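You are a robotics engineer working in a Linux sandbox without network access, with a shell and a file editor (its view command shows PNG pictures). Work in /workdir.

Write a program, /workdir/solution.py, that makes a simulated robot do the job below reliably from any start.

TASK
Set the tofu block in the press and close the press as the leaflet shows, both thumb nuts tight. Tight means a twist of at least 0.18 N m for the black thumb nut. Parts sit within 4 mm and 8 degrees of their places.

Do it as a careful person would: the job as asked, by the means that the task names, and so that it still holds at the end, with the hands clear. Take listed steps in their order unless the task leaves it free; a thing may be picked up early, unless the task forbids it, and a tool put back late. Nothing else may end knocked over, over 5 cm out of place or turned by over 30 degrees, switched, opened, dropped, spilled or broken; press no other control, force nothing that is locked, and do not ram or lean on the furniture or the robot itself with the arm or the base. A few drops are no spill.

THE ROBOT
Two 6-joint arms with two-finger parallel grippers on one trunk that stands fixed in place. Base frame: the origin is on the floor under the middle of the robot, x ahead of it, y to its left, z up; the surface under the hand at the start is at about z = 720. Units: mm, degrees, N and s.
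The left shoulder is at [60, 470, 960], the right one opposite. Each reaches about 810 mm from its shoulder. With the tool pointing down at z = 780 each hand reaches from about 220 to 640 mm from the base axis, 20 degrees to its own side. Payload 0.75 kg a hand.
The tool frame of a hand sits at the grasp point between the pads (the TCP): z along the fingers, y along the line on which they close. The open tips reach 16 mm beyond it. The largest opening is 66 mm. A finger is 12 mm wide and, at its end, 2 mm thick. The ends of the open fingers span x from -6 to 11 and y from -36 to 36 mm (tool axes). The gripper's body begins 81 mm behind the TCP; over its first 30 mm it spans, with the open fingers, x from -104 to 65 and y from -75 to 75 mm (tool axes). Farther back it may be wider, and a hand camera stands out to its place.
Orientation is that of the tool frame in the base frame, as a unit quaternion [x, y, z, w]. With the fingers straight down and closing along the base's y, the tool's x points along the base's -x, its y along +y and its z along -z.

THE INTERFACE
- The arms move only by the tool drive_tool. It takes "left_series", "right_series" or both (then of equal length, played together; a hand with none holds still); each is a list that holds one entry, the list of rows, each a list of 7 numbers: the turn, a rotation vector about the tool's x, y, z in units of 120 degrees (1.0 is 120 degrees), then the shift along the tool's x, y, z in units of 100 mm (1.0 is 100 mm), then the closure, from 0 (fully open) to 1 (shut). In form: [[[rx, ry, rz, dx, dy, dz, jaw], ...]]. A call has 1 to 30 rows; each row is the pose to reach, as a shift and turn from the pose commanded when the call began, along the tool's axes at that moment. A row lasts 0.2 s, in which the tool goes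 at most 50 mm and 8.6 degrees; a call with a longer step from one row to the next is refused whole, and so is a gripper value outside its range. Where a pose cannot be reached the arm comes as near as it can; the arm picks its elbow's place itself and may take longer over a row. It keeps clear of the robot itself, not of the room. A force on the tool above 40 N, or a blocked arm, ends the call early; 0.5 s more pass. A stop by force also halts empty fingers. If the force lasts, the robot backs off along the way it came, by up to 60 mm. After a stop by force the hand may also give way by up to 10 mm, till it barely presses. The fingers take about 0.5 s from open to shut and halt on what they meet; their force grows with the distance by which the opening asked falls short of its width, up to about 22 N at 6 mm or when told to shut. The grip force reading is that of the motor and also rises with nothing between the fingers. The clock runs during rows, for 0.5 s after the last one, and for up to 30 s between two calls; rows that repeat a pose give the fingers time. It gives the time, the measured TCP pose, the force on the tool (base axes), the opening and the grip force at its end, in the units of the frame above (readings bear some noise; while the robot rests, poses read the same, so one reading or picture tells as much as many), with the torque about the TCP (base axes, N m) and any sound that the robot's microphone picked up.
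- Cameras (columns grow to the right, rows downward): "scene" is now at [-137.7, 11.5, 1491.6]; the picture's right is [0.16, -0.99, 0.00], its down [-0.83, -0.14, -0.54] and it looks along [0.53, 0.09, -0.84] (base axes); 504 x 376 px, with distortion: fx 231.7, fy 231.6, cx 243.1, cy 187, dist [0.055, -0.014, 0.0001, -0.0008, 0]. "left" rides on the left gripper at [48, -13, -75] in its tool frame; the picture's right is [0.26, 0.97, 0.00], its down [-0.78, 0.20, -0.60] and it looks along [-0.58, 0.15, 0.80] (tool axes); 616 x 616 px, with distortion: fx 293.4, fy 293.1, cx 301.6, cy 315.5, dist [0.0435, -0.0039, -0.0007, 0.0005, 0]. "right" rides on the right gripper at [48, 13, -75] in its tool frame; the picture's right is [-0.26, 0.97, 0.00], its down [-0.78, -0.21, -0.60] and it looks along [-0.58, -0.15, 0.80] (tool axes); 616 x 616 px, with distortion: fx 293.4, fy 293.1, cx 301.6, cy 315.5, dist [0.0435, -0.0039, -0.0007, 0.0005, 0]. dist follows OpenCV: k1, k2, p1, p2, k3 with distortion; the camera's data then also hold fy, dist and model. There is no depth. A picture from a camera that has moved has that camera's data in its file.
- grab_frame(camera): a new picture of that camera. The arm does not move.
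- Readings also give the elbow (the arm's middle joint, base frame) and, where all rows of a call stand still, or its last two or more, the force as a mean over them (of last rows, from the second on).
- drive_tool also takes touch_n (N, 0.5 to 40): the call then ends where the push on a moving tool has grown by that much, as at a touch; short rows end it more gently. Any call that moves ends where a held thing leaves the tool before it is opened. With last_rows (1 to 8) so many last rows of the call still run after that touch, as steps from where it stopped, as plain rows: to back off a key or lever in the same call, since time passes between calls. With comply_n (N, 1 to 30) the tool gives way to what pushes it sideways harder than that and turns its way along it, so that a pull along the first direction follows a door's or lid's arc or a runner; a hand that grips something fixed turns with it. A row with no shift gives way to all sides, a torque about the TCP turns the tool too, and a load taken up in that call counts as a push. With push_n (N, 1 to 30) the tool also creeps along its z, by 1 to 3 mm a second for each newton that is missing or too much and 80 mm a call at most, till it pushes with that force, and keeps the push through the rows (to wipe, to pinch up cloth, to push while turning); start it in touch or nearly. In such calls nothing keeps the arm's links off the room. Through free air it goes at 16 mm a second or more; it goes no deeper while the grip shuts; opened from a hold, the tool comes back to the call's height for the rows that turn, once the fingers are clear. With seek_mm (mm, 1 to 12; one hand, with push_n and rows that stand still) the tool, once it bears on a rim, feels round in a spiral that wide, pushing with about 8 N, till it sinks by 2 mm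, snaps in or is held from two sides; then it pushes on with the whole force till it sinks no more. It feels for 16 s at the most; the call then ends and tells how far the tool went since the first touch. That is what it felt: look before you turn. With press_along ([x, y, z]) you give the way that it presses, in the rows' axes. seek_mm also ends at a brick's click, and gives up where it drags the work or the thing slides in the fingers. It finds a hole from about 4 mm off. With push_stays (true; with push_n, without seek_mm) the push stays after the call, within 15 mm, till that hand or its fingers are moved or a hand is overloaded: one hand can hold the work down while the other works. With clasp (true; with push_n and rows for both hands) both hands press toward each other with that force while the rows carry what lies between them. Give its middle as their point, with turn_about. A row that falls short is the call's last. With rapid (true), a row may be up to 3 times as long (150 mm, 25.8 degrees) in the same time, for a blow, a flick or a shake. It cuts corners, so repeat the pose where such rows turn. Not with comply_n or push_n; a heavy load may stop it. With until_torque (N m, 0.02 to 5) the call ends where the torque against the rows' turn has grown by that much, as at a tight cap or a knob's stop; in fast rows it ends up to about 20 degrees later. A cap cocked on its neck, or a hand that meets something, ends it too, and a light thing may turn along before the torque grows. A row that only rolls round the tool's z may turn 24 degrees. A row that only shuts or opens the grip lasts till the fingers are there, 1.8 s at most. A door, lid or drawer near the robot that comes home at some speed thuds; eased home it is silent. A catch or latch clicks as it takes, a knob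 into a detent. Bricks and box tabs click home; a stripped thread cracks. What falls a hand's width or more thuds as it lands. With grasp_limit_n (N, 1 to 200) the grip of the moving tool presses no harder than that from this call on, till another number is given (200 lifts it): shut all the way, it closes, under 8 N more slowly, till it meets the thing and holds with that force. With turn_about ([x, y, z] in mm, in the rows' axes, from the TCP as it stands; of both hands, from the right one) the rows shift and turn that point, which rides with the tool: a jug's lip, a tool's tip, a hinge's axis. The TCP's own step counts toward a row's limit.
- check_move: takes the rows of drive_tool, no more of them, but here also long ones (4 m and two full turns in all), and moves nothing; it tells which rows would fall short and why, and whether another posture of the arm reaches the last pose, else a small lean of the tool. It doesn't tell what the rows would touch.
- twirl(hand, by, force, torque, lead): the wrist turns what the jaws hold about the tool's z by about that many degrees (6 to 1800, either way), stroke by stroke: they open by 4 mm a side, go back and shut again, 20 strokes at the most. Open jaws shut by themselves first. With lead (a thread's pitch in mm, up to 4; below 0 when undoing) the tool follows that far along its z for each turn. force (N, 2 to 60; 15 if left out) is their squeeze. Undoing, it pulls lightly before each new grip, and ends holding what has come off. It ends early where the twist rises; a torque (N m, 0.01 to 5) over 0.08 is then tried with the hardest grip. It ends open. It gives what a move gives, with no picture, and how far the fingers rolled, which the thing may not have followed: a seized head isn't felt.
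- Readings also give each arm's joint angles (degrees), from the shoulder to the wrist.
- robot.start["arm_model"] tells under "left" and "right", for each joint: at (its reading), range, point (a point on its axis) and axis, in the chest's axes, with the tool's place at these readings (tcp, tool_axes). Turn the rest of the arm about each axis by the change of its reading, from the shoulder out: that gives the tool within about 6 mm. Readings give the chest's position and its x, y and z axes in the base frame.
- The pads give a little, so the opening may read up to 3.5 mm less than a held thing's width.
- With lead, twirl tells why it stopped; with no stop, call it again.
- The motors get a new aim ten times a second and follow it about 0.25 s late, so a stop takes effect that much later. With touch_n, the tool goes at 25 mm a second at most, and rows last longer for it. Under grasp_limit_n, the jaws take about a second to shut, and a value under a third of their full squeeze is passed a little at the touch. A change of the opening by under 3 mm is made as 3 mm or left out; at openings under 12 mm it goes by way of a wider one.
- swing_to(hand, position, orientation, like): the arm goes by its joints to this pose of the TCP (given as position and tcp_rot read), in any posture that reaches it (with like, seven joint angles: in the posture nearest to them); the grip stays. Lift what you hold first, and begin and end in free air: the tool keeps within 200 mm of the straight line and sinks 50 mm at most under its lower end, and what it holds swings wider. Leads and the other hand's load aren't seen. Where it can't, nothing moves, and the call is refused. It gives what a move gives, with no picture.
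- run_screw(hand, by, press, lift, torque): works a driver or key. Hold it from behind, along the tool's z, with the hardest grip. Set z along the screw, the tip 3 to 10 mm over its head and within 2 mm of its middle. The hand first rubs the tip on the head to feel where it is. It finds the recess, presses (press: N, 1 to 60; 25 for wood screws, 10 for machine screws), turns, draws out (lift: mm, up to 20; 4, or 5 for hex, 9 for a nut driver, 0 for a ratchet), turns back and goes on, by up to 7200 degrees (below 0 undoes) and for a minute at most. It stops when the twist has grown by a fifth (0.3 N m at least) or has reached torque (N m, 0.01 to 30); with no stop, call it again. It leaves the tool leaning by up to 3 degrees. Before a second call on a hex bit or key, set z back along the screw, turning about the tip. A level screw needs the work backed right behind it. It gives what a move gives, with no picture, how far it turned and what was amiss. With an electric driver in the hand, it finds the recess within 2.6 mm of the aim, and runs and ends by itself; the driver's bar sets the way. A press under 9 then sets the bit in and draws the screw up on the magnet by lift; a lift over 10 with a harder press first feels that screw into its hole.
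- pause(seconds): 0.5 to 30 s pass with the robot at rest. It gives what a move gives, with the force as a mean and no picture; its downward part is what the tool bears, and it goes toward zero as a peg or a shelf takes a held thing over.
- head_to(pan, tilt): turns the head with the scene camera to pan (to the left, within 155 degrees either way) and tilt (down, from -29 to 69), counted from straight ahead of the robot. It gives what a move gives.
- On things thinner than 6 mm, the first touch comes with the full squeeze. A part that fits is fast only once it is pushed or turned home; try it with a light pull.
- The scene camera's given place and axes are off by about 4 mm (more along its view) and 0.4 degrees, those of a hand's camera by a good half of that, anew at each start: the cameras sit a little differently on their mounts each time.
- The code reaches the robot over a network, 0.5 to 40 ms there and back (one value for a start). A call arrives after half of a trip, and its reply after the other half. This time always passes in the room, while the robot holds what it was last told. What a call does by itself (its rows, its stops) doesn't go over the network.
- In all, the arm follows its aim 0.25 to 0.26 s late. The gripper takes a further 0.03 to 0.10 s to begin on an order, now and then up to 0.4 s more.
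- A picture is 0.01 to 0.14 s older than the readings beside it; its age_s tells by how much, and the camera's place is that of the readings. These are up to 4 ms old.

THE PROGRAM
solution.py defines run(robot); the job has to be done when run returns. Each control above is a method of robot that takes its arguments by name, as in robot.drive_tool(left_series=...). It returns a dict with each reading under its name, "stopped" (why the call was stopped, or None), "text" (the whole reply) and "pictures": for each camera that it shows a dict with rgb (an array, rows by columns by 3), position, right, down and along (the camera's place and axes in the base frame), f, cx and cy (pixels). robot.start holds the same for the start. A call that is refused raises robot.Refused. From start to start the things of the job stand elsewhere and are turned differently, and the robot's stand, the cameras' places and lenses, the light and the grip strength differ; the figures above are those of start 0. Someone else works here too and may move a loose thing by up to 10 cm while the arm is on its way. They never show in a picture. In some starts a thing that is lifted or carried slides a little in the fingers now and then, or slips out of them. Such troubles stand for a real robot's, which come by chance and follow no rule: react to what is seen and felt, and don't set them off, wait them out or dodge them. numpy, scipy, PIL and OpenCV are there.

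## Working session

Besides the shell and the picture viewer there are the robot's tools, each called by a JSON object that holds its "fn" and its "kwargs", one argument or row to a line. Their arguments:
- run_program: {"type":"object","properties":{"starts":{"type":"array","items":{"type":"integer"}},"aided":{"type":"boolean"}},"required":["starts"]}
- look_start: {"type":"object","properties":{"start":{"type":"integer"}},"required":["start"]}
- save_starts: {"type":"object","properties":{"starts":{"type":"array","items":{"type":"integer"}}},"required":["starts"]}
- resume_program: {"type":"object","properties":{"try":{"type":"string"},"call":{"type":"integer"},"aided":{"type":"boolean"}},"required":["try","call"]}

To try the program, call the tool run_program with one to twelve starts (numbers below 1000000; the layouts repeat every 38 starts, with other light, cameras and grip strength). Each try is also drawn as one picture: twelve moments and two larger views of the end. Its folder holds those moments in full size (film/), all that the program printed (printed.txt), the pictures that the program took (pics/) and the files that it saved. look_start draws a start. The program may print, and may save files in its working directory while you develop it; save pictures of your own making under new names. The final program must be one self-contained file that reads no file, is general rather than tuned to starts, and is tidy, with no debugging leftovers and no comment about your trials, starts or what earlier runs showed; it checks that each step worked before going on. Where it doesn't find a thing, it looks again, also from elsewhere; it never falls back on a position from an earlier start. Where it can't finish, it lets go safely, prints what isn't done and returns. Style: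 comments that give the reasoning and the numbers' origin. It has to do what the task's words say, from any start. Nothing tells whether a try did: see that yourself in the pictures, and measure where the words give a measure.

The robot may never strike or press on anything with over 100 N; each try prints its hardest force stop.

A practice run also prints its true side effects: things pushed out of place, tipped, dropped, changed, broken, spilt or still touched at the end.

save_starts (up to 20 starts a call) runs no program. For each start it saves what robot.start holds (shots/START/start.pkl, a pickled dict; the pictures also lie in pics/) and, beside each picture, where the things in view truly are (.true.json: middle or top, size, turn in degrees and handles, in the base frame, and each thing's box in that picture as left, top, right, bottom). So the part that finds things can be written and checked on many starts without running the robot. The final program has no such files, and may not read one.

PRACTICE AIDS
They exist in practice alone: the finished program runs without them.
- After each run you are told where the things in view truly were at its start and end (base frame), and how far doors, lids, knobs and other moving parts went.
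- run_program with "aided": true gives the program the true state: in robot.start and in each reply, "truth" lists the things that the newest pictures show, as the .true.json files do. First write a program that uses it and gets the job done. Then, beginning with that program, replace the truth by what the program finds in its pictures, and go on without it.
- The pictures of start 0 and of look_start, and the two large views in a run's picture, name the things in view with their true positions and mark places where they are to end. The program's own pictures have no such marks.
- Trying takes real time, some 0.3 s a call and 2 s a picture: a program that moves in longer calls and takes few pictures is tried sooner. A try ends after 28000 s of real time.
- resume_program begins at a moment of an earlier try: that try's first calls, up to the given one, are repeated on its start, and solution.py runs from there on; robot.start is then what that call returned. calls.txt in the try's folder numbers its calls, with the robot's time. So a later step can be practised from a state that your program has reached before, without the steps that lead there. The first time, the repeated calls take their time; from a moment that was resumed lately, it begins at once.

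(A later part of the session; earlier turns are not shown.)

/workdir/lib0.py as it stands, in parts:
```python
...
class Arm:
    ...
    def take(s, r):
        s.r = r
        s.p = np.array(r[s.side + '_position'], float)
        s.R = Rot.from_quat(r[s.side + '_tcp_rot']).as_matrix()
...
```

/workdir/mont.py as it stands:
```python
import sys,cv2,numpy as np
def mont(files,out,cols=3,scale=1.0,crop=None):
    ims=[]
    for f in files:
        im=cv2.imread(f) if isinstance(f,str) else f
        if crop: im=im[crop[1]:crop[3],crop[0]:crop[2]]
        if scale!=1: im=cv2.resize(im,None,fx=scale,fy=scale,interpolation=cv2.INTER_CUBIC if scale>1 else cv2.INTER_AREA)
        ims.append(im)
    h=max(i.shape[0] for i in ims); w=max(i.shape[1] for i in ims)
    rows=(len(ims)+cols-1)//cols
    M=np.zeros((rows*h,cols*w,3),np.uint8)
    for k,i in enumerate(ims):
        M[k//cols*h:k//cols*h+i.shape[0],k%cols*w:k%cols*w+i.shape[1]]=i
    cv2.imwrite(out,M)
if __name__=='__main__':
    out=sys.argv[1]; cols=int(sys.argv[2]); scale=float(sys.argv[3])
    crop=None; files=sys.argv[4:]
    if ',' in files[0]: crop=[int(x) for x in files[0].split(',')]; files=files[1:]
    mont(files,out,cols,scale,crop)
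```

View /workdir/v/b.png

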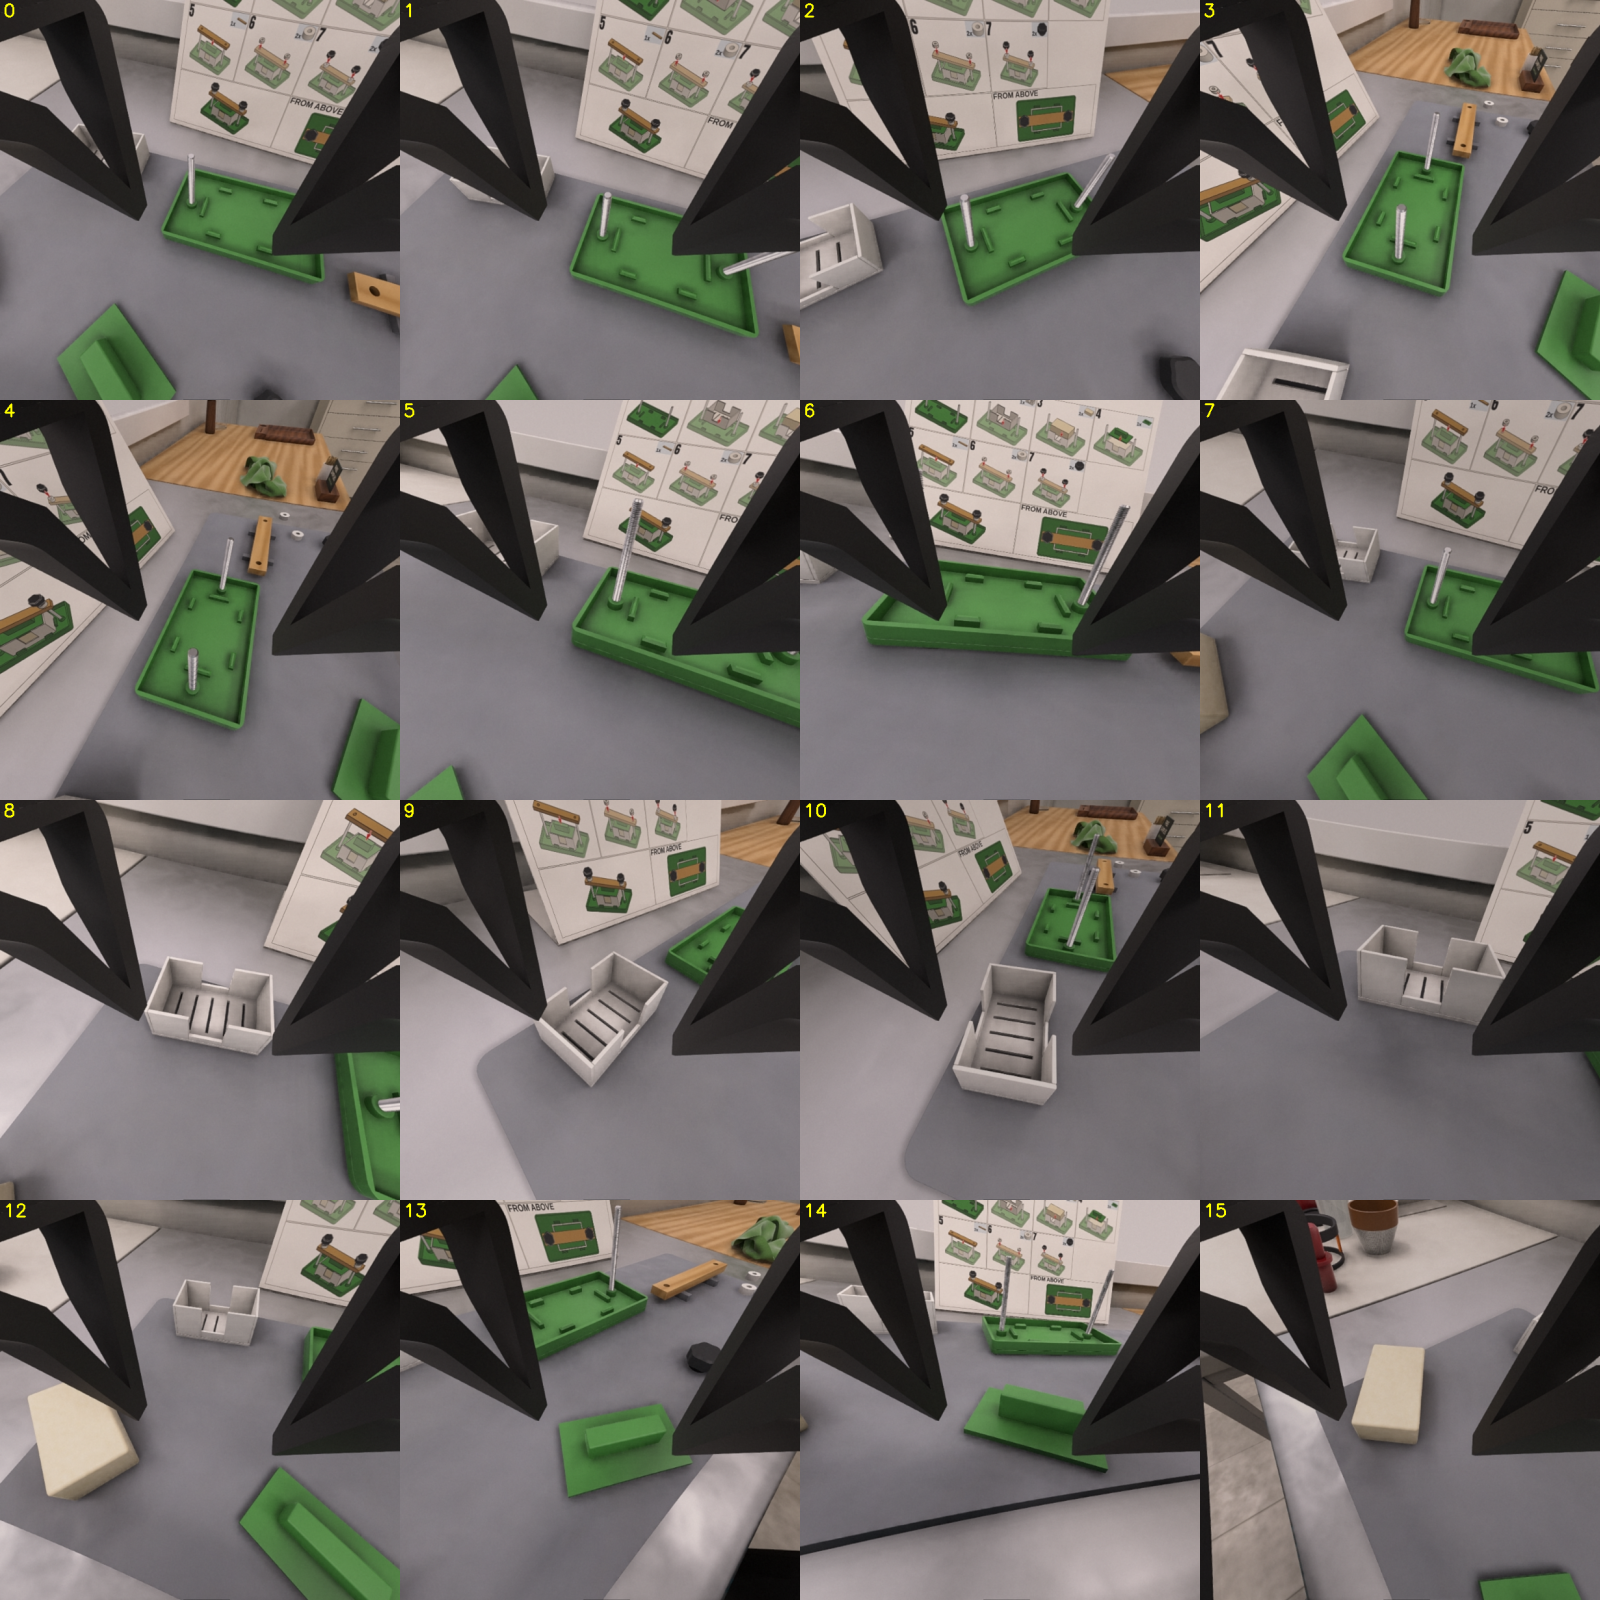

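View /workdir/v/a.png

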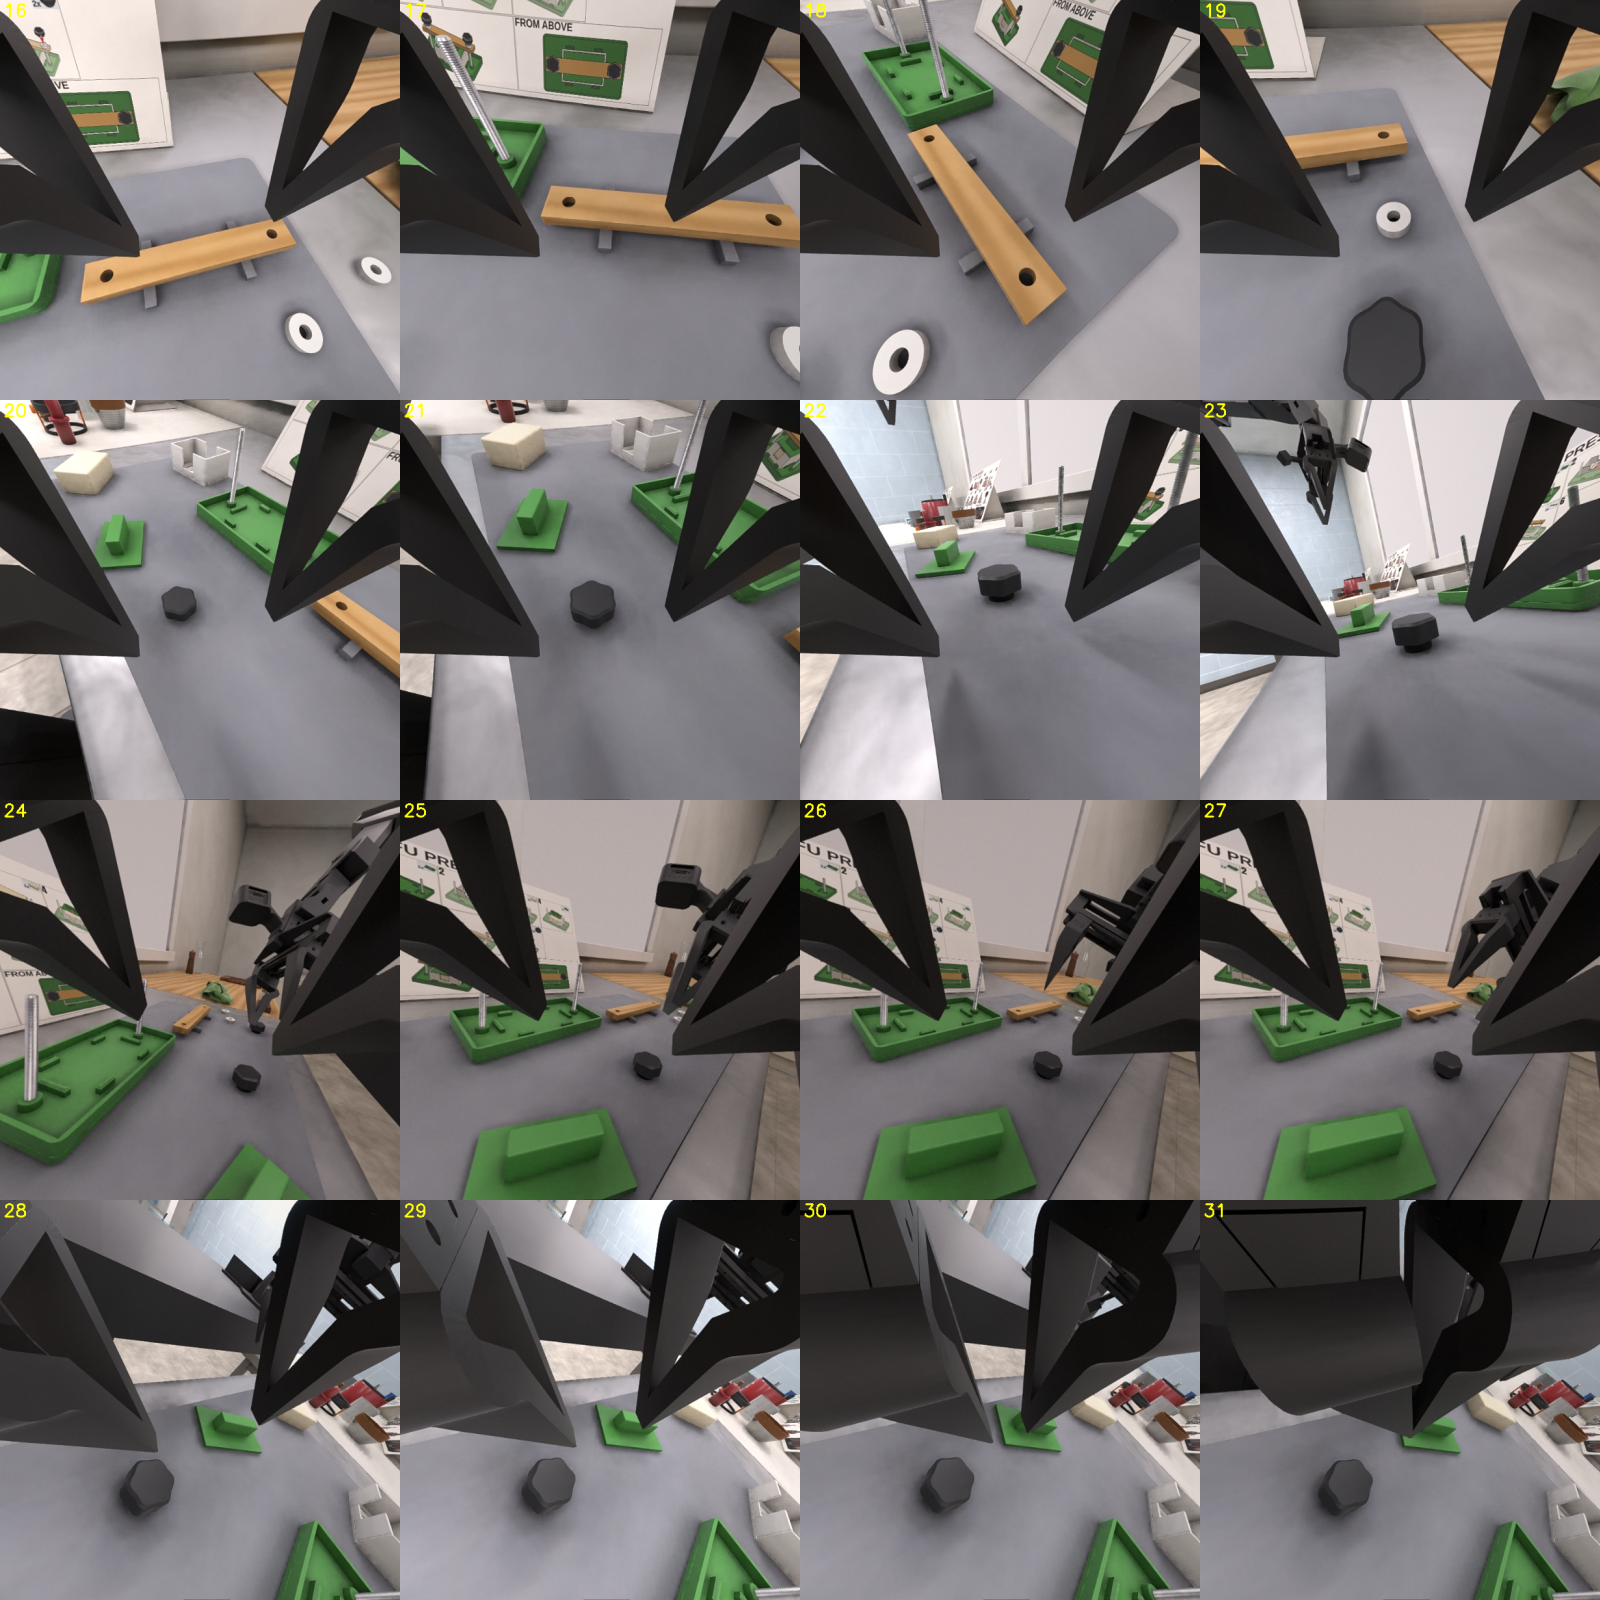

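```bash
cd /workdir; cat > zoom.py <<'E'
import sys,pickle,cv2,numpy as np
from mont import mont
log=pickle.load(open(sys.argv[1]+'/log.pkl','rb'))[0]
ims=[]
for (i,x,y,w) in eval(sys.argv[3]):
    im=cv2.rotate(log[i]['pic']['rgb'][:,:,::-1].copy(),cv2.ROTATE_180)[y:y+w,x:x+w]
    im=(255*(im/255.)**float(sys.argv[4] if len(sys.argv)>4 else 1)).astype(np.uint8)
    im=cv2.resize(im,(500,500),interpolation=cv2.INTER_CUBIC); cv2.putText(im,str(i),(5,25),0,0.9,(0,255,255),2); ims.append(im)
mont(ims,'v/a.png',int(sys.argv[2]),1)
E
python3 zoom.py runs/006_start0 3 "[(5,255,235,190),(24,0,380,190),(22,255,235,100),(23,280,305,100),(19,200,440,170),(21,275,265,100),(8,215,230,220),(14,245,270,230),(15,200,210,180)]" 0.7
```

```text
(no output)
```

View /workdir/v/a.png

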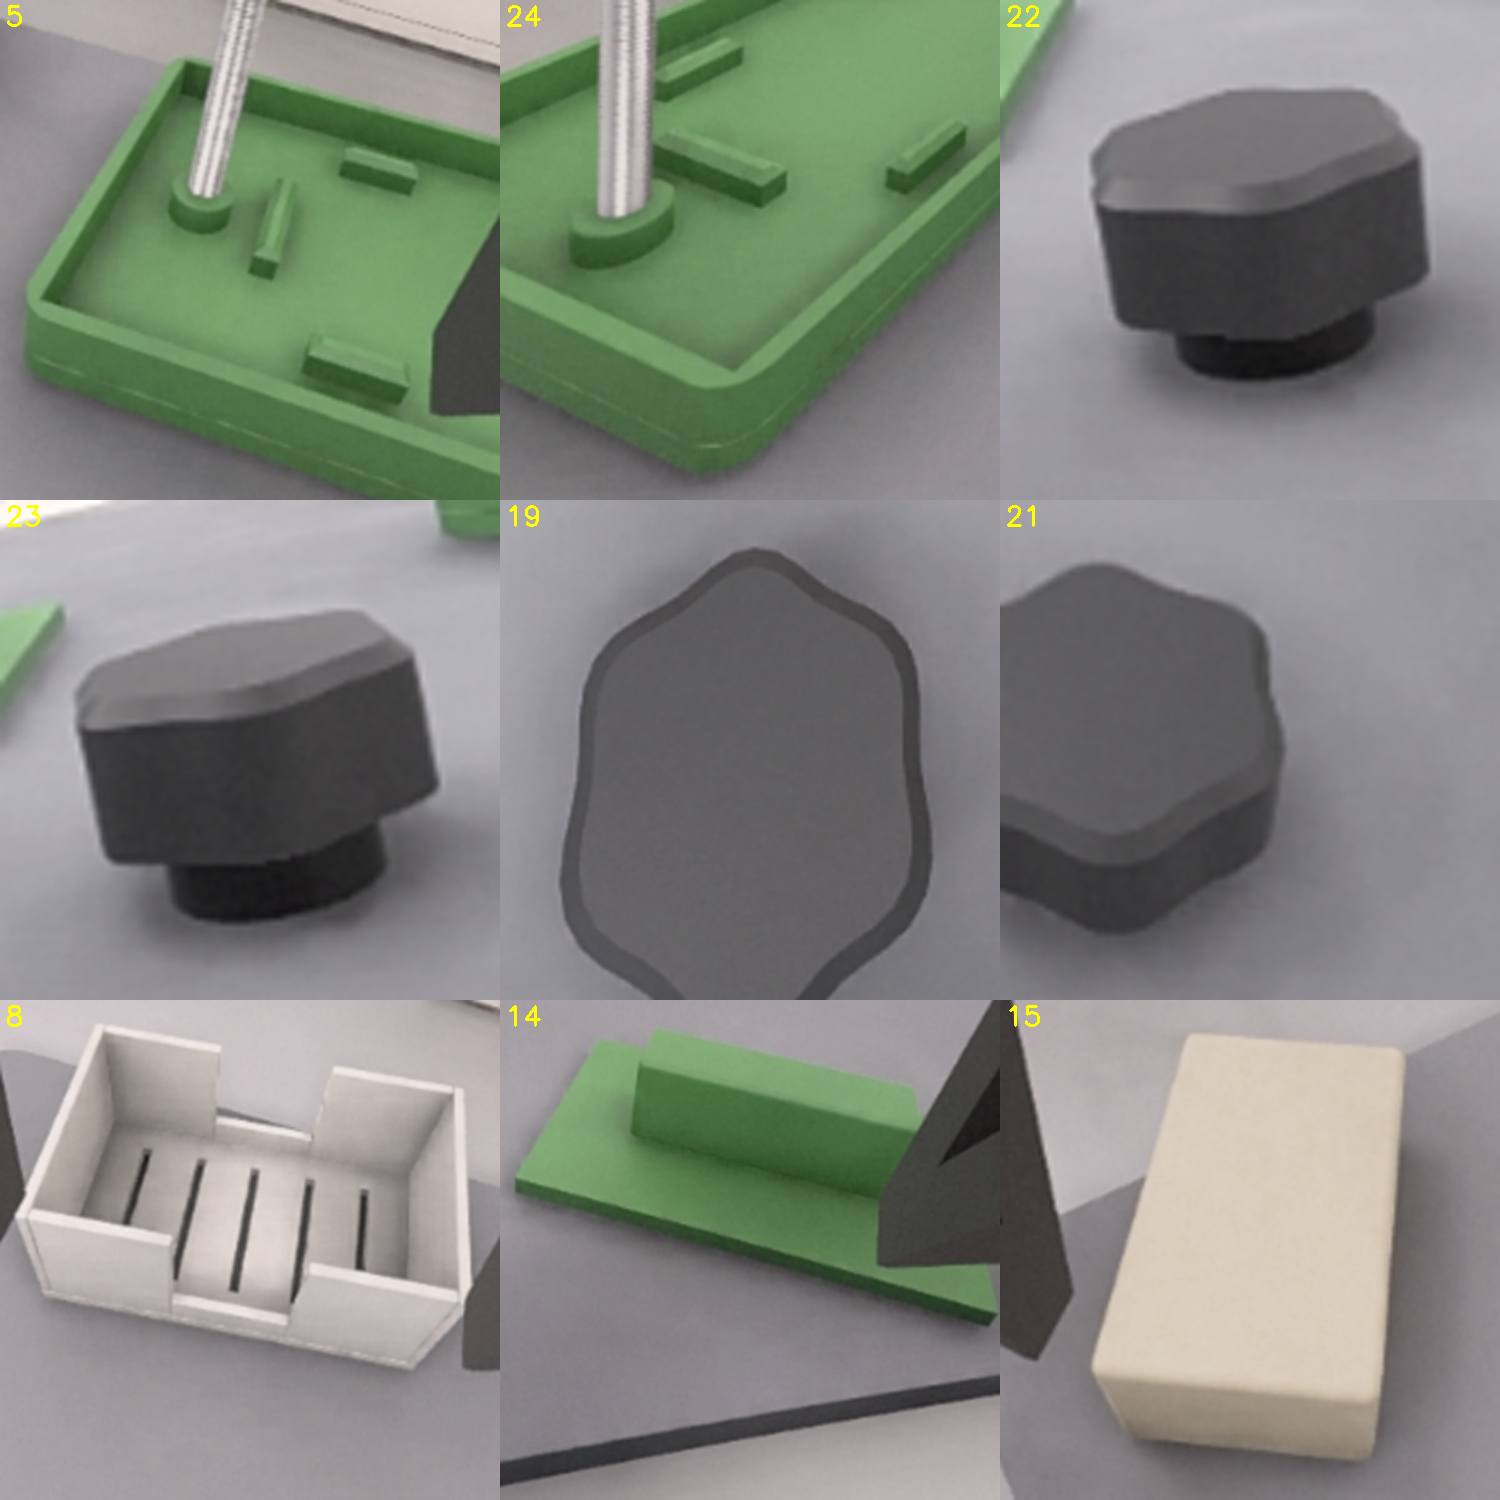

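```bash
cd /workdir; mkdir -p src; cat > src/a_geo.py <<'E'
import cv2
import numpy as np
from scipy.spatial.transform import Rotation


# ---------------------------------------------------------------- rigid poses (4 x 4, mm)

def turn(axis, degrees):
    """Rotation matrix about an axis given as a vector or as 'x', 'y', 'z'."""
    axis = np.eye(3)['xyz'.index(axis)] if isinstance(axis, str) else unit(axis)
    return Rotation.from_rotvec(axis * degrees, degrees=True).as_matrix()


def unit(v):
    v = np.asarray(v, float)
    return v / np.maximum(np.linalg.norm(v, axis=-1, keepdims=True), 1e-12)


def pose(p=(0, 0, 0), R=None):
    T = np.eye(4)
    T[:3, 3] = p
    if R is not None:
        T[:3, :3] = R
    return T


def flat(x, y, z, yaw):
    """Pose of a thing that stands level."""
    return pose((x, y, z), turn('z', yaw))


def inv(T):
    return pose(-T[:3, :3].T @ T[:3, 3], T[:3, :3].T)


def apply(T, points):
    return np.asarray(points, float) @ T[:3, :3].T + T[:3, 3]


def rotvec(R):
    return Rotation.from_matrix(R[:3, :3]).as_rotvec(degrees=True)


def from_six(v):
    """Pose from a shift (mm) and a rotation vector (degrees)."""
    return pose(v[:3], Rotation.from_rotvec(v[3:], degrees=True).as_matrix())


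def to_six(T):
    return np.r_[T[:3, 3], rotvec(T)]


def yaw_of(T):
    return np.degrees(np.arctan2(T[1, 0], T[0, 0]))


def tilt_of(T):
    return np.degrees(np.arccos(np.clip(T[2, 2], -1, 1)))


def wrap(degrees, period=360.0):
    return (degrees + period / 2) % period - period / 2

E
cat > vis0.py <<'E'
exec(open('/workdir/src/a_geo.py').read())
import pickle
np.set_printoptions(precision=2, suppress=True, linewidth=200)
def rect(hx, hy, cx=0, cy=0): return np.array([[hx, hy], [-hx, hy], [-hx, -hy], [hx, -hy]], float) + [cx, cy]
def circle(r, cx=0, cy=0, n=24):
    a = np.arange(n) * 2 * np.pi / n
    return np.c_[cx + r * np.cos(a), cy + r * np.sin(a)]
def rounded(hx, hy, r):
    out = []
    for k, (x, y) in enumerate(rect(hx - r, hy - r)):
        a = np.radians(90 * k + np.arange(4) * 30); out += list(np.c_[x + r * np.cos(a), y + r * np.sin(a)])
    return np.array(out)
class Shape:
    def __init__(s, tone):
        s.tone = np.array(tone, float); s.lines = []; s.rods = []; s.solids = []
    def loop(s, poly, z):
        P = np.c_[poly, np.full(len(poly), z)]
        s.lines += list(zip(P, np.roll(P, -1, 0)))
    def path(s, P):
        P = np.array(P, float); s.lines += list(zip(P[:-1], P[1:]))
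    def uprights(s, poly, z0, z1):
        s.lines += [(np.r_[p, z0], np.r_[p, z1]) for p in poly]
    def rod(s, a, b, r): s.rods.append((np.array(a, float), np.array(b, float), r))
    def solid(s, poly, z0, z1):
        e = np.roll(poly, -1, 0) - poly
        n = unit(np.c_[e[:, 1], -e[:, 0], np.zeros(len(e))])
        s.solids.append((np.r_[n, [[0, 0, 1], [0, 0, -1]]], np.r_[(n[:, :2] * poly).sum(1), z1, -z0]))
    def segments(s, eye):
        out = list(s.lines)
        for a, b, r in s.rods:
            t = unit(b - a); v = eye - a; v = v - t * (v @ t); d = np.linalg.norm(v); v /= d
            c = min(r / d, 1.); w = np.cross(t, v) * np.sqrt(1 - c * c)
            out += [(a + r * (c * v + k * w), b + r * (c * v + k * w)) for k in (1, -1)]
        return np.array(out)
    def cast(s, eye, D):
        best = np.full(len(D), np.inf)
        for n, d in s.solids:
            k = D @ n.T; k[np.abs(k) < 1e-9] = 1e-9
            t = (d - n @ eye) / k
            t0 = np.where(k < 0, t, -np.inf).max(1); t1 = np.where(k > 0, t, np.inf).min(1)
            best = np.where((t0 < t1) & (t0 > 0), np.minimum(best, t0), best)
        return best
GREEN, WOOD, WHITE, BLACK, CREAM = (-.5, 1, -.5), (1, 0, -1), (.33, .33, .33), (-.33, -.33, -.33), (.7, .5, -.9)
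PAR = dict(
 base=dict(rc=6, rim=18, wall=3.5, floor=6, post=77, pr=4, top=107, boss=8, bossz=13, ex=55, ew=4, ey=16, rh=5, sy=35, sx0=24, sx1=42),
 basket=dict(wall=3, slot=16, sill=14, floor=3, dx=16, dy=22),
 tofu=dict(r=2), plate=dict(t=5, hx=30, hy=8), bar=dict(hole=5, post=77), collar=dict(hole=5),
 nut=dict(r0=17, r6=1, z0=8, z1=21, ch=1.5, boss=11))
def make(name, **k):
    p = type('P', (), {**PAR[name], **k})
    if name == 'base':
        s = Shape(GREEN); o = rounded(100, 58, p.rc)
        s.loop(o, 0); s.loop(o, p.rim); s.loop(rect(100 - p.wall, 58 - p.wall), p.rim)
        s.solid(o, 0, p.floor)
        for k in (1, -1):
            s.solid(rect(p.wall / 2, 55, k * (100 - p.wall / 2)), 0, p.rim); s.solid(rect(97, p.wall / 2, 0, k * (58 - p.wall / 2)), 0, p.rim)
            s.rod((k * p.post, 0, p.bossz), (k * p.post, 0, p.top - 1), p.pr); s.solid(circle(p.pr - .2, k * p.post, 0, 12), 0, p.top - 1)
            s.loop(circle(p.pr - 1, k * p.post), p.top); s.solid(circle(p.pr - 1, k * p.post, 0, 12), 0, p.top)
            s.loop(circle(p.boss, k * p.post), p.bossz); s.solid(circle(p.boss, k * p.post, 0, 12), 0, p.bossz)
            for r in [rect(p.ew / 2, p.ey, k * (p.ex + p.ew / 2))] + [rect((p.sx1 - p.sx0) / 2, p.ew / 2, k * (p.sx0 + p.sx1) / 2, j * (p.sy + p.ew / 2)) for j in (1, -1)]:
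                s.loop(r, p.floor); s.loop(r, p.floor + p.rh); s.solid(r, 0, p.floor + p.rh)
    elif name == 'basket':
        s = Shape(WHITE); w = p.wall
        s.loop(rect(53, 33), 0); s.uprights(rect(53, 33), 0, 46); s.solid(rect(53, 33), 0, p.floor)
        for k in (1, -1):
            s.solid(rect(w / 2, 33, k * (53 - w / 2)), 0, 46); s.solid(rect(53, w / 2, 0, k * (33 - w / 2)), 0, p.sill)
            for j in (1, -1): s.solid(rect((53 - p.slot) / 2, w / 2, k * (53 + p.slot) / 2, j * (33 - w / 2)), 0, 46)
            for x, y in ((53, 33), (53 - w, 33 - w)):
                s.path([(0, y, p.sill), (k * p.slot, y, p.sill), (k * p.slot, y, 46), (k * x, y, 46), (k * x, -y, 46), (k * p.slot, -y, 46), (k * p.slot, -y, p.sill), (0, -y, p.sill)])
    elif name == 'tofu':
        s = Shape(CREAM); r = p.r; c = rect(48 - r, 28 - r)
        for a, b in zip(c, np.roll(c, -1, 0)):
            s.rod((*a, r), (*b, r), r); s.rod((*a, 36 - r), (*b, 36 - r), r); s.rod((*a, r), (*a, 36 - r), r)
        s.solid(rect(48 - r * .3, 28 - r * .3), r * .3, 36 - r * .3)
    elif name == 'plate':
        s = Shape(GREEN)
        for o, z0, z1 in ((rect(49, 29), 0, p.t), (rect(p.hx, p.hy), p.t, 28)):
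            s.loop(o, z0); s.loop(o, z1); s.uprights(o, z0, z1); s.solid(o, z0, z1)
    elif name == 'bar':
        s = Shape(WOOD); o = rect(94, 15)
        s.loop(o, 0); s.loop(o, 12); s.uprights(o, 0, 12); s.solid(o, 0, 12)
        for k in (1, -1): s.loop(circle(p.hole, k * p.post), 12)
    elif name == 'collar':
        s = Shape(WHITE); o = circle(12.03, n=32)
        s.loop(o, 0); s.loop(o, 10); s.loop(circle(p.hole), 10); s.rod((0, 0, 0), (0, 0, 10), 12); s.solid(circle(12, n=32), 0, 10)
    elif name == 'nut':
        s = Shape(BLACK); a = np.arange(48) * np.pi / 24; u = np.c_[np.cos(a), np.sin(a)]; r = (p.r0 + p.r6 * np.cos(6 * a))[:, None]
        s.loop(u * r, p.z0); s.loop(u * r, p.z1); s.loop(u * (r - p.ch), 23); s.loop(circle(p.boss), 0); s.rod((0, 0, 0), (0, 0, p.z0), p.boss)
        for c in circle(p.r0 + p.r6 - 5, n=6): s.rod((*c, p.z0), (*c, p.z1), 5); s.solid(circle(4.9, *c, 12), p.z0, p.z1)
        s.solid(circle(p.r0 - p.r6 - .1), p.z0, p.z1); s.solid(circle(p.r0 - p.r6 - p.ch), p.z0, 23); s.solid(circle(p.boss - .1), 0, p.z0)
    return s
class Pic:
    def __init__(s, pic):
        s.rgb = pic['rgb']; s.img = cv2.GaussianBlur(pic['rgb'].astype(np.float32), (0, 0), 0.6)
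        s.f = np.array([pic['f'], pic['fy']]); s.c = np.array([pic['cx'], pic['cy']]); s.k = pic['dist']
        s.T = pose(pic['position'], Rotation.from_matrix(np.c_[pic['right'], pic['down'], pic['along']]).as_matrix())
    def project(s, P):
        x, y = P[..., 0] / P[..., 2], P[..., 1] / P[..., 2]; r2 = x * x + y * y; k1, k2, p1, p2, _ = s.k
        g = 1 + k1 * r2 + k2 * r2 * r2
        return np.stack([x * g + 2 * p1 * x * y + p2 * (r2 + 2 * x * x), y * g + p1 * (r2 + 2 * y * y) + 2 * p2 * x * y], -1) * s.f + s.c
def samples(pic, shape, T, others=(), gap=4):
    """T: object in camera"""
    eye = inv(T)[:3, 3]; S = shape.segments(eye); C = apply(T, S)
    L = np.linalg.norm(S[:, 1] - S[:, 0], axis=1) * pic.f[0] / np.maximum(C[:, :, 2].mean(1), 30)
    n = np.maximum(1, np.round(L / gap)).astype(int)
    seg = np.repeat(np.arange(len(S)), n); fr = np.concatenate([(np.arange(m) + .5) / m for m in n])
    A, B = C[seg, 0], C[seg, 1]; P = A + (B - A) * fr[:, None]
    ok = (P[:, 2] > 20) & (np.hypot(P[:, 0], P[:, 1]) < 1.6 * P[:, 2])
    seg, fr, P, t = seg[ok], fr[ok], P[ok], unit(B - A)[ok]
    uv = pic.project(P); d = unit(pic.project(P + .1 * t) - uv); nr = np.c_[-d[:, 1], d[:, 0]]
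    h, w = pic.img.shape[:2]
    ok = (uv[:, 0] > 4) & (uv[:, 0] < w - 5) & (uv[:, 1] > 4) & (uv[:, 1] < h - 5)
    side = unit(np.cross(P, t)); side *= np.sign(((pic.project(P + .1 * side) - uv) * nr).sum(1))[:, None]
    dist = np.linalg.norm(P, axis=1); own = []; free = []
    for k in (1, -1):
        D = unit(P + k * side * np.maximum(.35, dist / 400)[:, None])
        o = shape.cast(eye, D @ T[:3, :3]); e = np.full(len(D), np.inf)
        for sh, To in others: e = np.minimum(e, sh.cast(inv(To)[:3, 3], D @ To[:3, :3]))
        own.append(np.isfinite(o) & (o < e)); free.append(np.minimum(o, e) - dist)
        ok &= e > dist - 1.5
    ok &= np.maximum(*free) > -0.8
    pol = own[0].astype(int) - own[1]
    isrod = seg >= len(shape.lines)
    ok &= ~isrod | (np.maximum(*free) > 4)
    return seg[ok], fr[ok], uv[ok], nr[ok], pol[ok]
def profile(pic, uv, nr, s):
    t = np.c_[nr[:, 1], -nr[:, 0]]; out = 0
    for k in (-1, 0, 1):
        g = (uv[:, None] + s[None, :, None] * nr[:, None] + k * t[:, None]).astype(np.float32)
        out = out + cv2.remap(pic.img, g[..., 0], g[..., 1], cv2.INTER_LINEAR, borderMode=cv2.BORDER_REPLICATE)
    return out / 3
def edges(pic, shape, uv, nr, pol, reach):
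    s = np.arange(-reach - 1, reach + 1.01, .5); pr = profile(pic, uv, nr, s)
    d = pr[:, 2:] - pr[:, :-2]; m = np.linalg.norm(d, axis=2); s = s[1:-1]
    tone = (d @ shape.tone) * pol[:, None]
    a, b, c = m[:, :-2], m[:, 1:-1], m[:, 2:]
    ok = (b >= a) & (b > c) & (b > 5) & ((pol[:, None] == 0) | (tone[:, 1:-1] > 2))
    off = s[1:-1] + .25 * (a - c) / np.minimum(a - 2 * b + c, -1e-6)
    sc = np.where(ok, np.sqrt(b) * np.exp(-.5 * (off / (.7 * reach)) ** 2), 0)
    j = sc.argmax(1); i = np.arange(len(j))
    return off[i, j], sc[i, j] > 0, b[i, j]
def truth_poses(truth):
    names = {'tofu press base': 'base', 'press basket': 'basket', 'tofu block': 'tofu', 'pressing plate': 'plate', 'cross bar': 'bar', 'white collar': 'collar', 'black thumb nut': 'nut'}
    return [(names[t['name']], flat(*t['centre'][:2], t['foot_top_z'][0], t['yaw'])) for t in truth if t['name'] in names]
def draw(pic, items, scale=1, base=None):
    im = cv2.resize(pic.rgb[:, :, ::-1], None, fx=scale, fy=scale, interpolation=cv2.INTER_CUBIC) if base is None else base
    for k, (sh, T) in enumerate(items):
        seg, fr, uv, nr, pol = samples(pic, sh, T, items[:k] + items[k + 1:], 3)
        for p, q in zip((uv + .5) * scale - .5, pol): cv2.circle(im, tuple(np.round(p * 16).astype(int)), 12, (0, 0, 255) if q else (255, 0, 0), -1, cv2.LINE_AA, 4)
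    return im
E
cat > t1.py <<'E'
from vis0 import *
from mont import mont
import json
log=pickle.load(open('runs/006_start0/log.pkl','rb'))[0]
W=truth_poses(json.load(open('shots/0/pics/000_scene.true.json'))['things'])
SH={n:make(n) for n in PAR}
ims=[]
for i in [1,4,10,13,17,20]:
    p=Pic(log[i]['pic'])
    ims.append(cv2.rotate(draw(p,[(SH[n],inv(p.T)@T) for n,T in W]),cv2.ROTATE_180))
mont(ims,'v/a.png',3,0.8)
E
python3 t1.py
```

```text
(no output)
```

View /workdir/v/a.png

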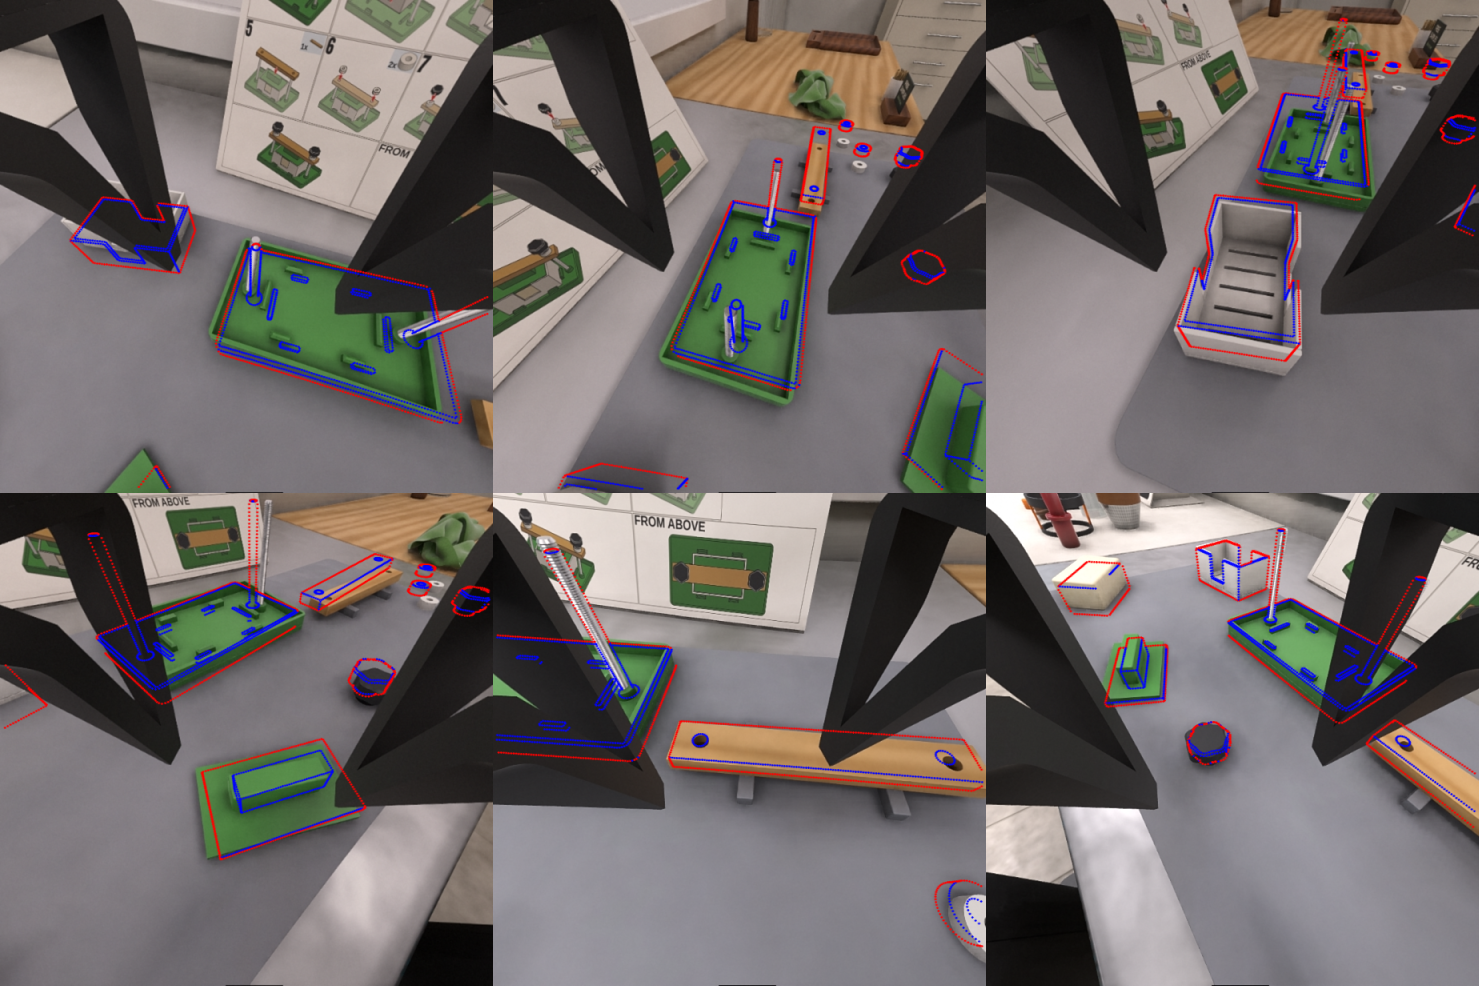

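```bash
cd /workdir; cat >> vis0.py <<'E'
def darkmask(pic):
    g = pic.img.max(2); m = ((g < 75) & (g - pic.img.min(2) < 25)).astype(np.uint8)
    m = cv2.morphologyEx(m, cv2.MORPH_OPEN, np.ones((5, 5)))
    n, lab, st, _ = cv2.connectedComponentsWithStats(m)
    return cv2.dilate(np.isin(lab, [i for i in range(1, n) if st[i, 4] > 15000]).astype(np.uint8), np.ones((9, 9))) > 0
def gather(pic, items, Tc, gap=4):
    cam = [(sh, inv(Tc) @ T) for sh, T in items]; out = []
    for k, (sh, T) in enumerate(cam):
        if np.linalg.norm(T[:3, 3]) > 700: continue
        seg, fr, uv, nr, pol = samples(pic, sh, T, cam[:k] + cam[k + 1:], gap)
        ok = ~pic.mask[uv[:, 1].astype(int), uv[:, 0].astype(int)]
        if ok.sum() > 3: out.append((k, seg[ok], fr[ok], uv[ok], nr[ok], pol[ok]))
    return out
def pts(sh, T, seg, fr):
    S = sh.segments(inv(T)[:3, 3])[seg]
    return apply(T, S[:, 0] + (S[:, 1] - S[:, 0]) * fr[:, None])
def camfit(pic, items, Tc, coarse=True, reaches=(10, 7, 5, 3, 3, 2)):
    pic.mask = darkmask(pic)
    if coarse:
        im = cv2.GaussianBlur(pic.img, (0, 0), 3); gx, gy = cv2.Sobel(im, -1, 1, 0) / 8, cv2.Sobel(im, -1, 0, 1) / 8
        gx[pic.mask] = 0; gy[pic.mask] = 0
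        G = gather(pic, items, Tc, 8)
        P = np.concatenate([pts(items[k][0], inv(Tc) @ items[k][1], seg, fr)[pol != 0] for k, seg, fr, uv, nr, pol in G])
        N = np.concatenate([(nr * pol[:, None])[pol != 0] for k, seg, fr, uv, nr, pol in G])
        To = np.concatenate([np.tile(items[k][0].tone, ((pol != 0).sum(), 1)) for k, seg, fr, uv, nr, pol in G])
        a = np.arange(-6, 6.1, .75); V = np.array(np.meshgrid(a, a, a[::2])).reshape(3, -1).T
        Q = np.einsum('kij,nj->kni', Rotation.from_rotvec(V, degrees=True).as_matrix(), P)
        uv = np.clip(np.round(pic.project(Q)).astype(int), 0, 615)
        r = ((gx[uv[..., 1], uv[..., 0]] * N[:, :1] + gy[uv[..., 1], uv[..., 0]] * N[:, 1:]) * To).sum(2)
        Tc = Tc @ inv(from_six(np.r_[0, 0, 0, V[np.tanh(r / 3).mean(1).argmax()]]))
    T0 = Tc
    for reach in reaches:
        G = gather(pic, items, Tc); P = []; U = []; N = []
        for k, seg, fr, uv, nr, pol in G:
            off, ok, _ = edges(pic, items[k][0], uv, nr, pol, reach)
            if reach > 4: ok &= pol != 0
            P.append(pts(items[k][0], inv(Tc) @ items[k][1], seg, fr)[ok]); U.append((uv + nr * off[:, None])[ok]); N.append(nr[ok])
        P, U, N = map(np.concatenate, (P, U, N)); D = np.eye(4)
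        for it in range(5):
            Q = apply(D, P); r = ((pic.project(Q) - U) * N).sum(1)
            J = np.array([((pic.project(apply(from_six(np.eye(6)[j] * .01), Q)) - U) * N).sum(1) - r for j in range(6)]).T / .01
            w = 1 / (1 + (r / (reach * .15)) ** 2)
            H = J.T @ (J * w[:, None]) + np.diag([.05] * 3 + [1] * 3)
            D = from_six(-np.linalg.solve(H, J.T @ (w * r))) @ D
        Tc = Tc @ inv(D)
    return Tc, np.median(np.abs(r)), len(r)
E
cat > t1.py <<'E'
from vis0 import *
from mont import mont
import json
log=pickle.load(open('runs/006_start0/log.pkl','rb'))[0]
W=truth_poses(json.load(open('shots/0/pics/000_scene.true.json'))['things'])
SH={n:make(n) for n in PAR}
items=[(SH[n],T) for n,T in W]
ims=[];out={}
for i in range(28):
    p=Pic(log[i]['pic'])
    Tc,m,n=camfit(p,items,p.T); out[i]=Tc
    print(i,log[i]['side'],Tc[:3,3]-p.T[:3,3],rotvec(Tc@inv(p.T)),round(m,2),n)
    if i in [1,4,10,13,17,20]: ims.append(cv2.rotate(draw(p,[(SH[n],inv(Tc)@T) for n,T in W]),cv2.ROTATE_180))
mont(ims,'v/a.png',3,0.8)
pickle.dump(out,open('cams006.pkl','wb'))
E
time python3 t1.py
```

```text
0 left [ 2.55  6.41 -2.5 ] [-3.95  2.23  1.49] 0.33 824
1 left [-15.18   8.49  -9.86] [-4.37 -1.96  0.66] 0.57 639
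2 left [ 1.37  6.15 -1.03] [-4.23  2.11  0.88] 0.51 788
3 left [-1.37  3.14 -9.84] [-4.11  0.91  1.59] 0.41 1176
4 left [-3.05  4.21 -9.15] [-4.15  0.71  1.19] 0.34 1023
5 left [2.58 3.61 0.53] [-2.74  2.87  2.63] 0.38 685
6 left [-0.93 -0.19  4.93] [-2.64  3.32  2.08] 0.7 422
7 left [ 0.62  2.47 -3.36] [-3.21  1.5   2.04] 0.4 801
8 left [ 3.14  1.12 -2.57] [-2.69  0.82  2.66] 0.34 549
9 left [ 0.97  1.31 -5.31] [-3.34  0.46  2.69] 0.12 608
10 left [-0.46  1.8  -6.33] [-3.46  0.29  2.53] 0.36 1127
11 left [ 3.2   5.81 -1.89] [-3.04  1.1   2.97] 0.27 458
12 left [ 1.89 -0.22 -3.03] [-2.45  1.31  3.35] 0.34 712
13 left [ 0.43  0.09 -5.27] [-2.82  1.9   3.33] 0.63 1030
14 left [-1.13  4.1  -2.49] [-2.16  2.14  3.31] 0.43 685
15 left [ 0.63 -0.08 -4.47] [-1.6   0.76  3.48] 0.32 249
16 right [ 2.37  0.99 -6.2 ] [-0.91 -1.22  0.28] 0.24 502
17 right [7.04 1.98 3.22] [1.06 2.21 1.72] 0.55 417
18 right [ 1.49  4.91 -5.31] [-1.29 -0.68  0.42] 0.44 1149
19 right [ 2.44  1.43 -6.77] [-1.06 -0.88  0.51] 0.18 236
20 right [-0.11  4.06 -5.99] [-0.78 -1.54  0.31] 0.62 947
21 right [-1.93  0.75 -3.74] [-0.67 -1.3   0.09] 0.58 755
22 right [-1.52  5.93 -4.7 ] [-0.63 -0.41  0.67] 0.51 680
23 right [-4.68  6.26 -1.74] [-0.76  0.79  1.27] 0.48 673
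24 left [ 4.31  0.71 -1.77] [-2.    0.74  4.38] 0.46 1061
25 left [ 7.05  4.34 -2.1 ] [-0.63  1.43  4.4 ] 0.48 968
26 left [ 6.75  3.91 -2.53] [-0.6   1.43  4.53] 0.5 977
27 left [ 6.78  4.08 -2.63] [-0.64  1.43  4.51] 0.51 964
real	0m18.173s
user	0m17.618s
sys	0m0.775s
```

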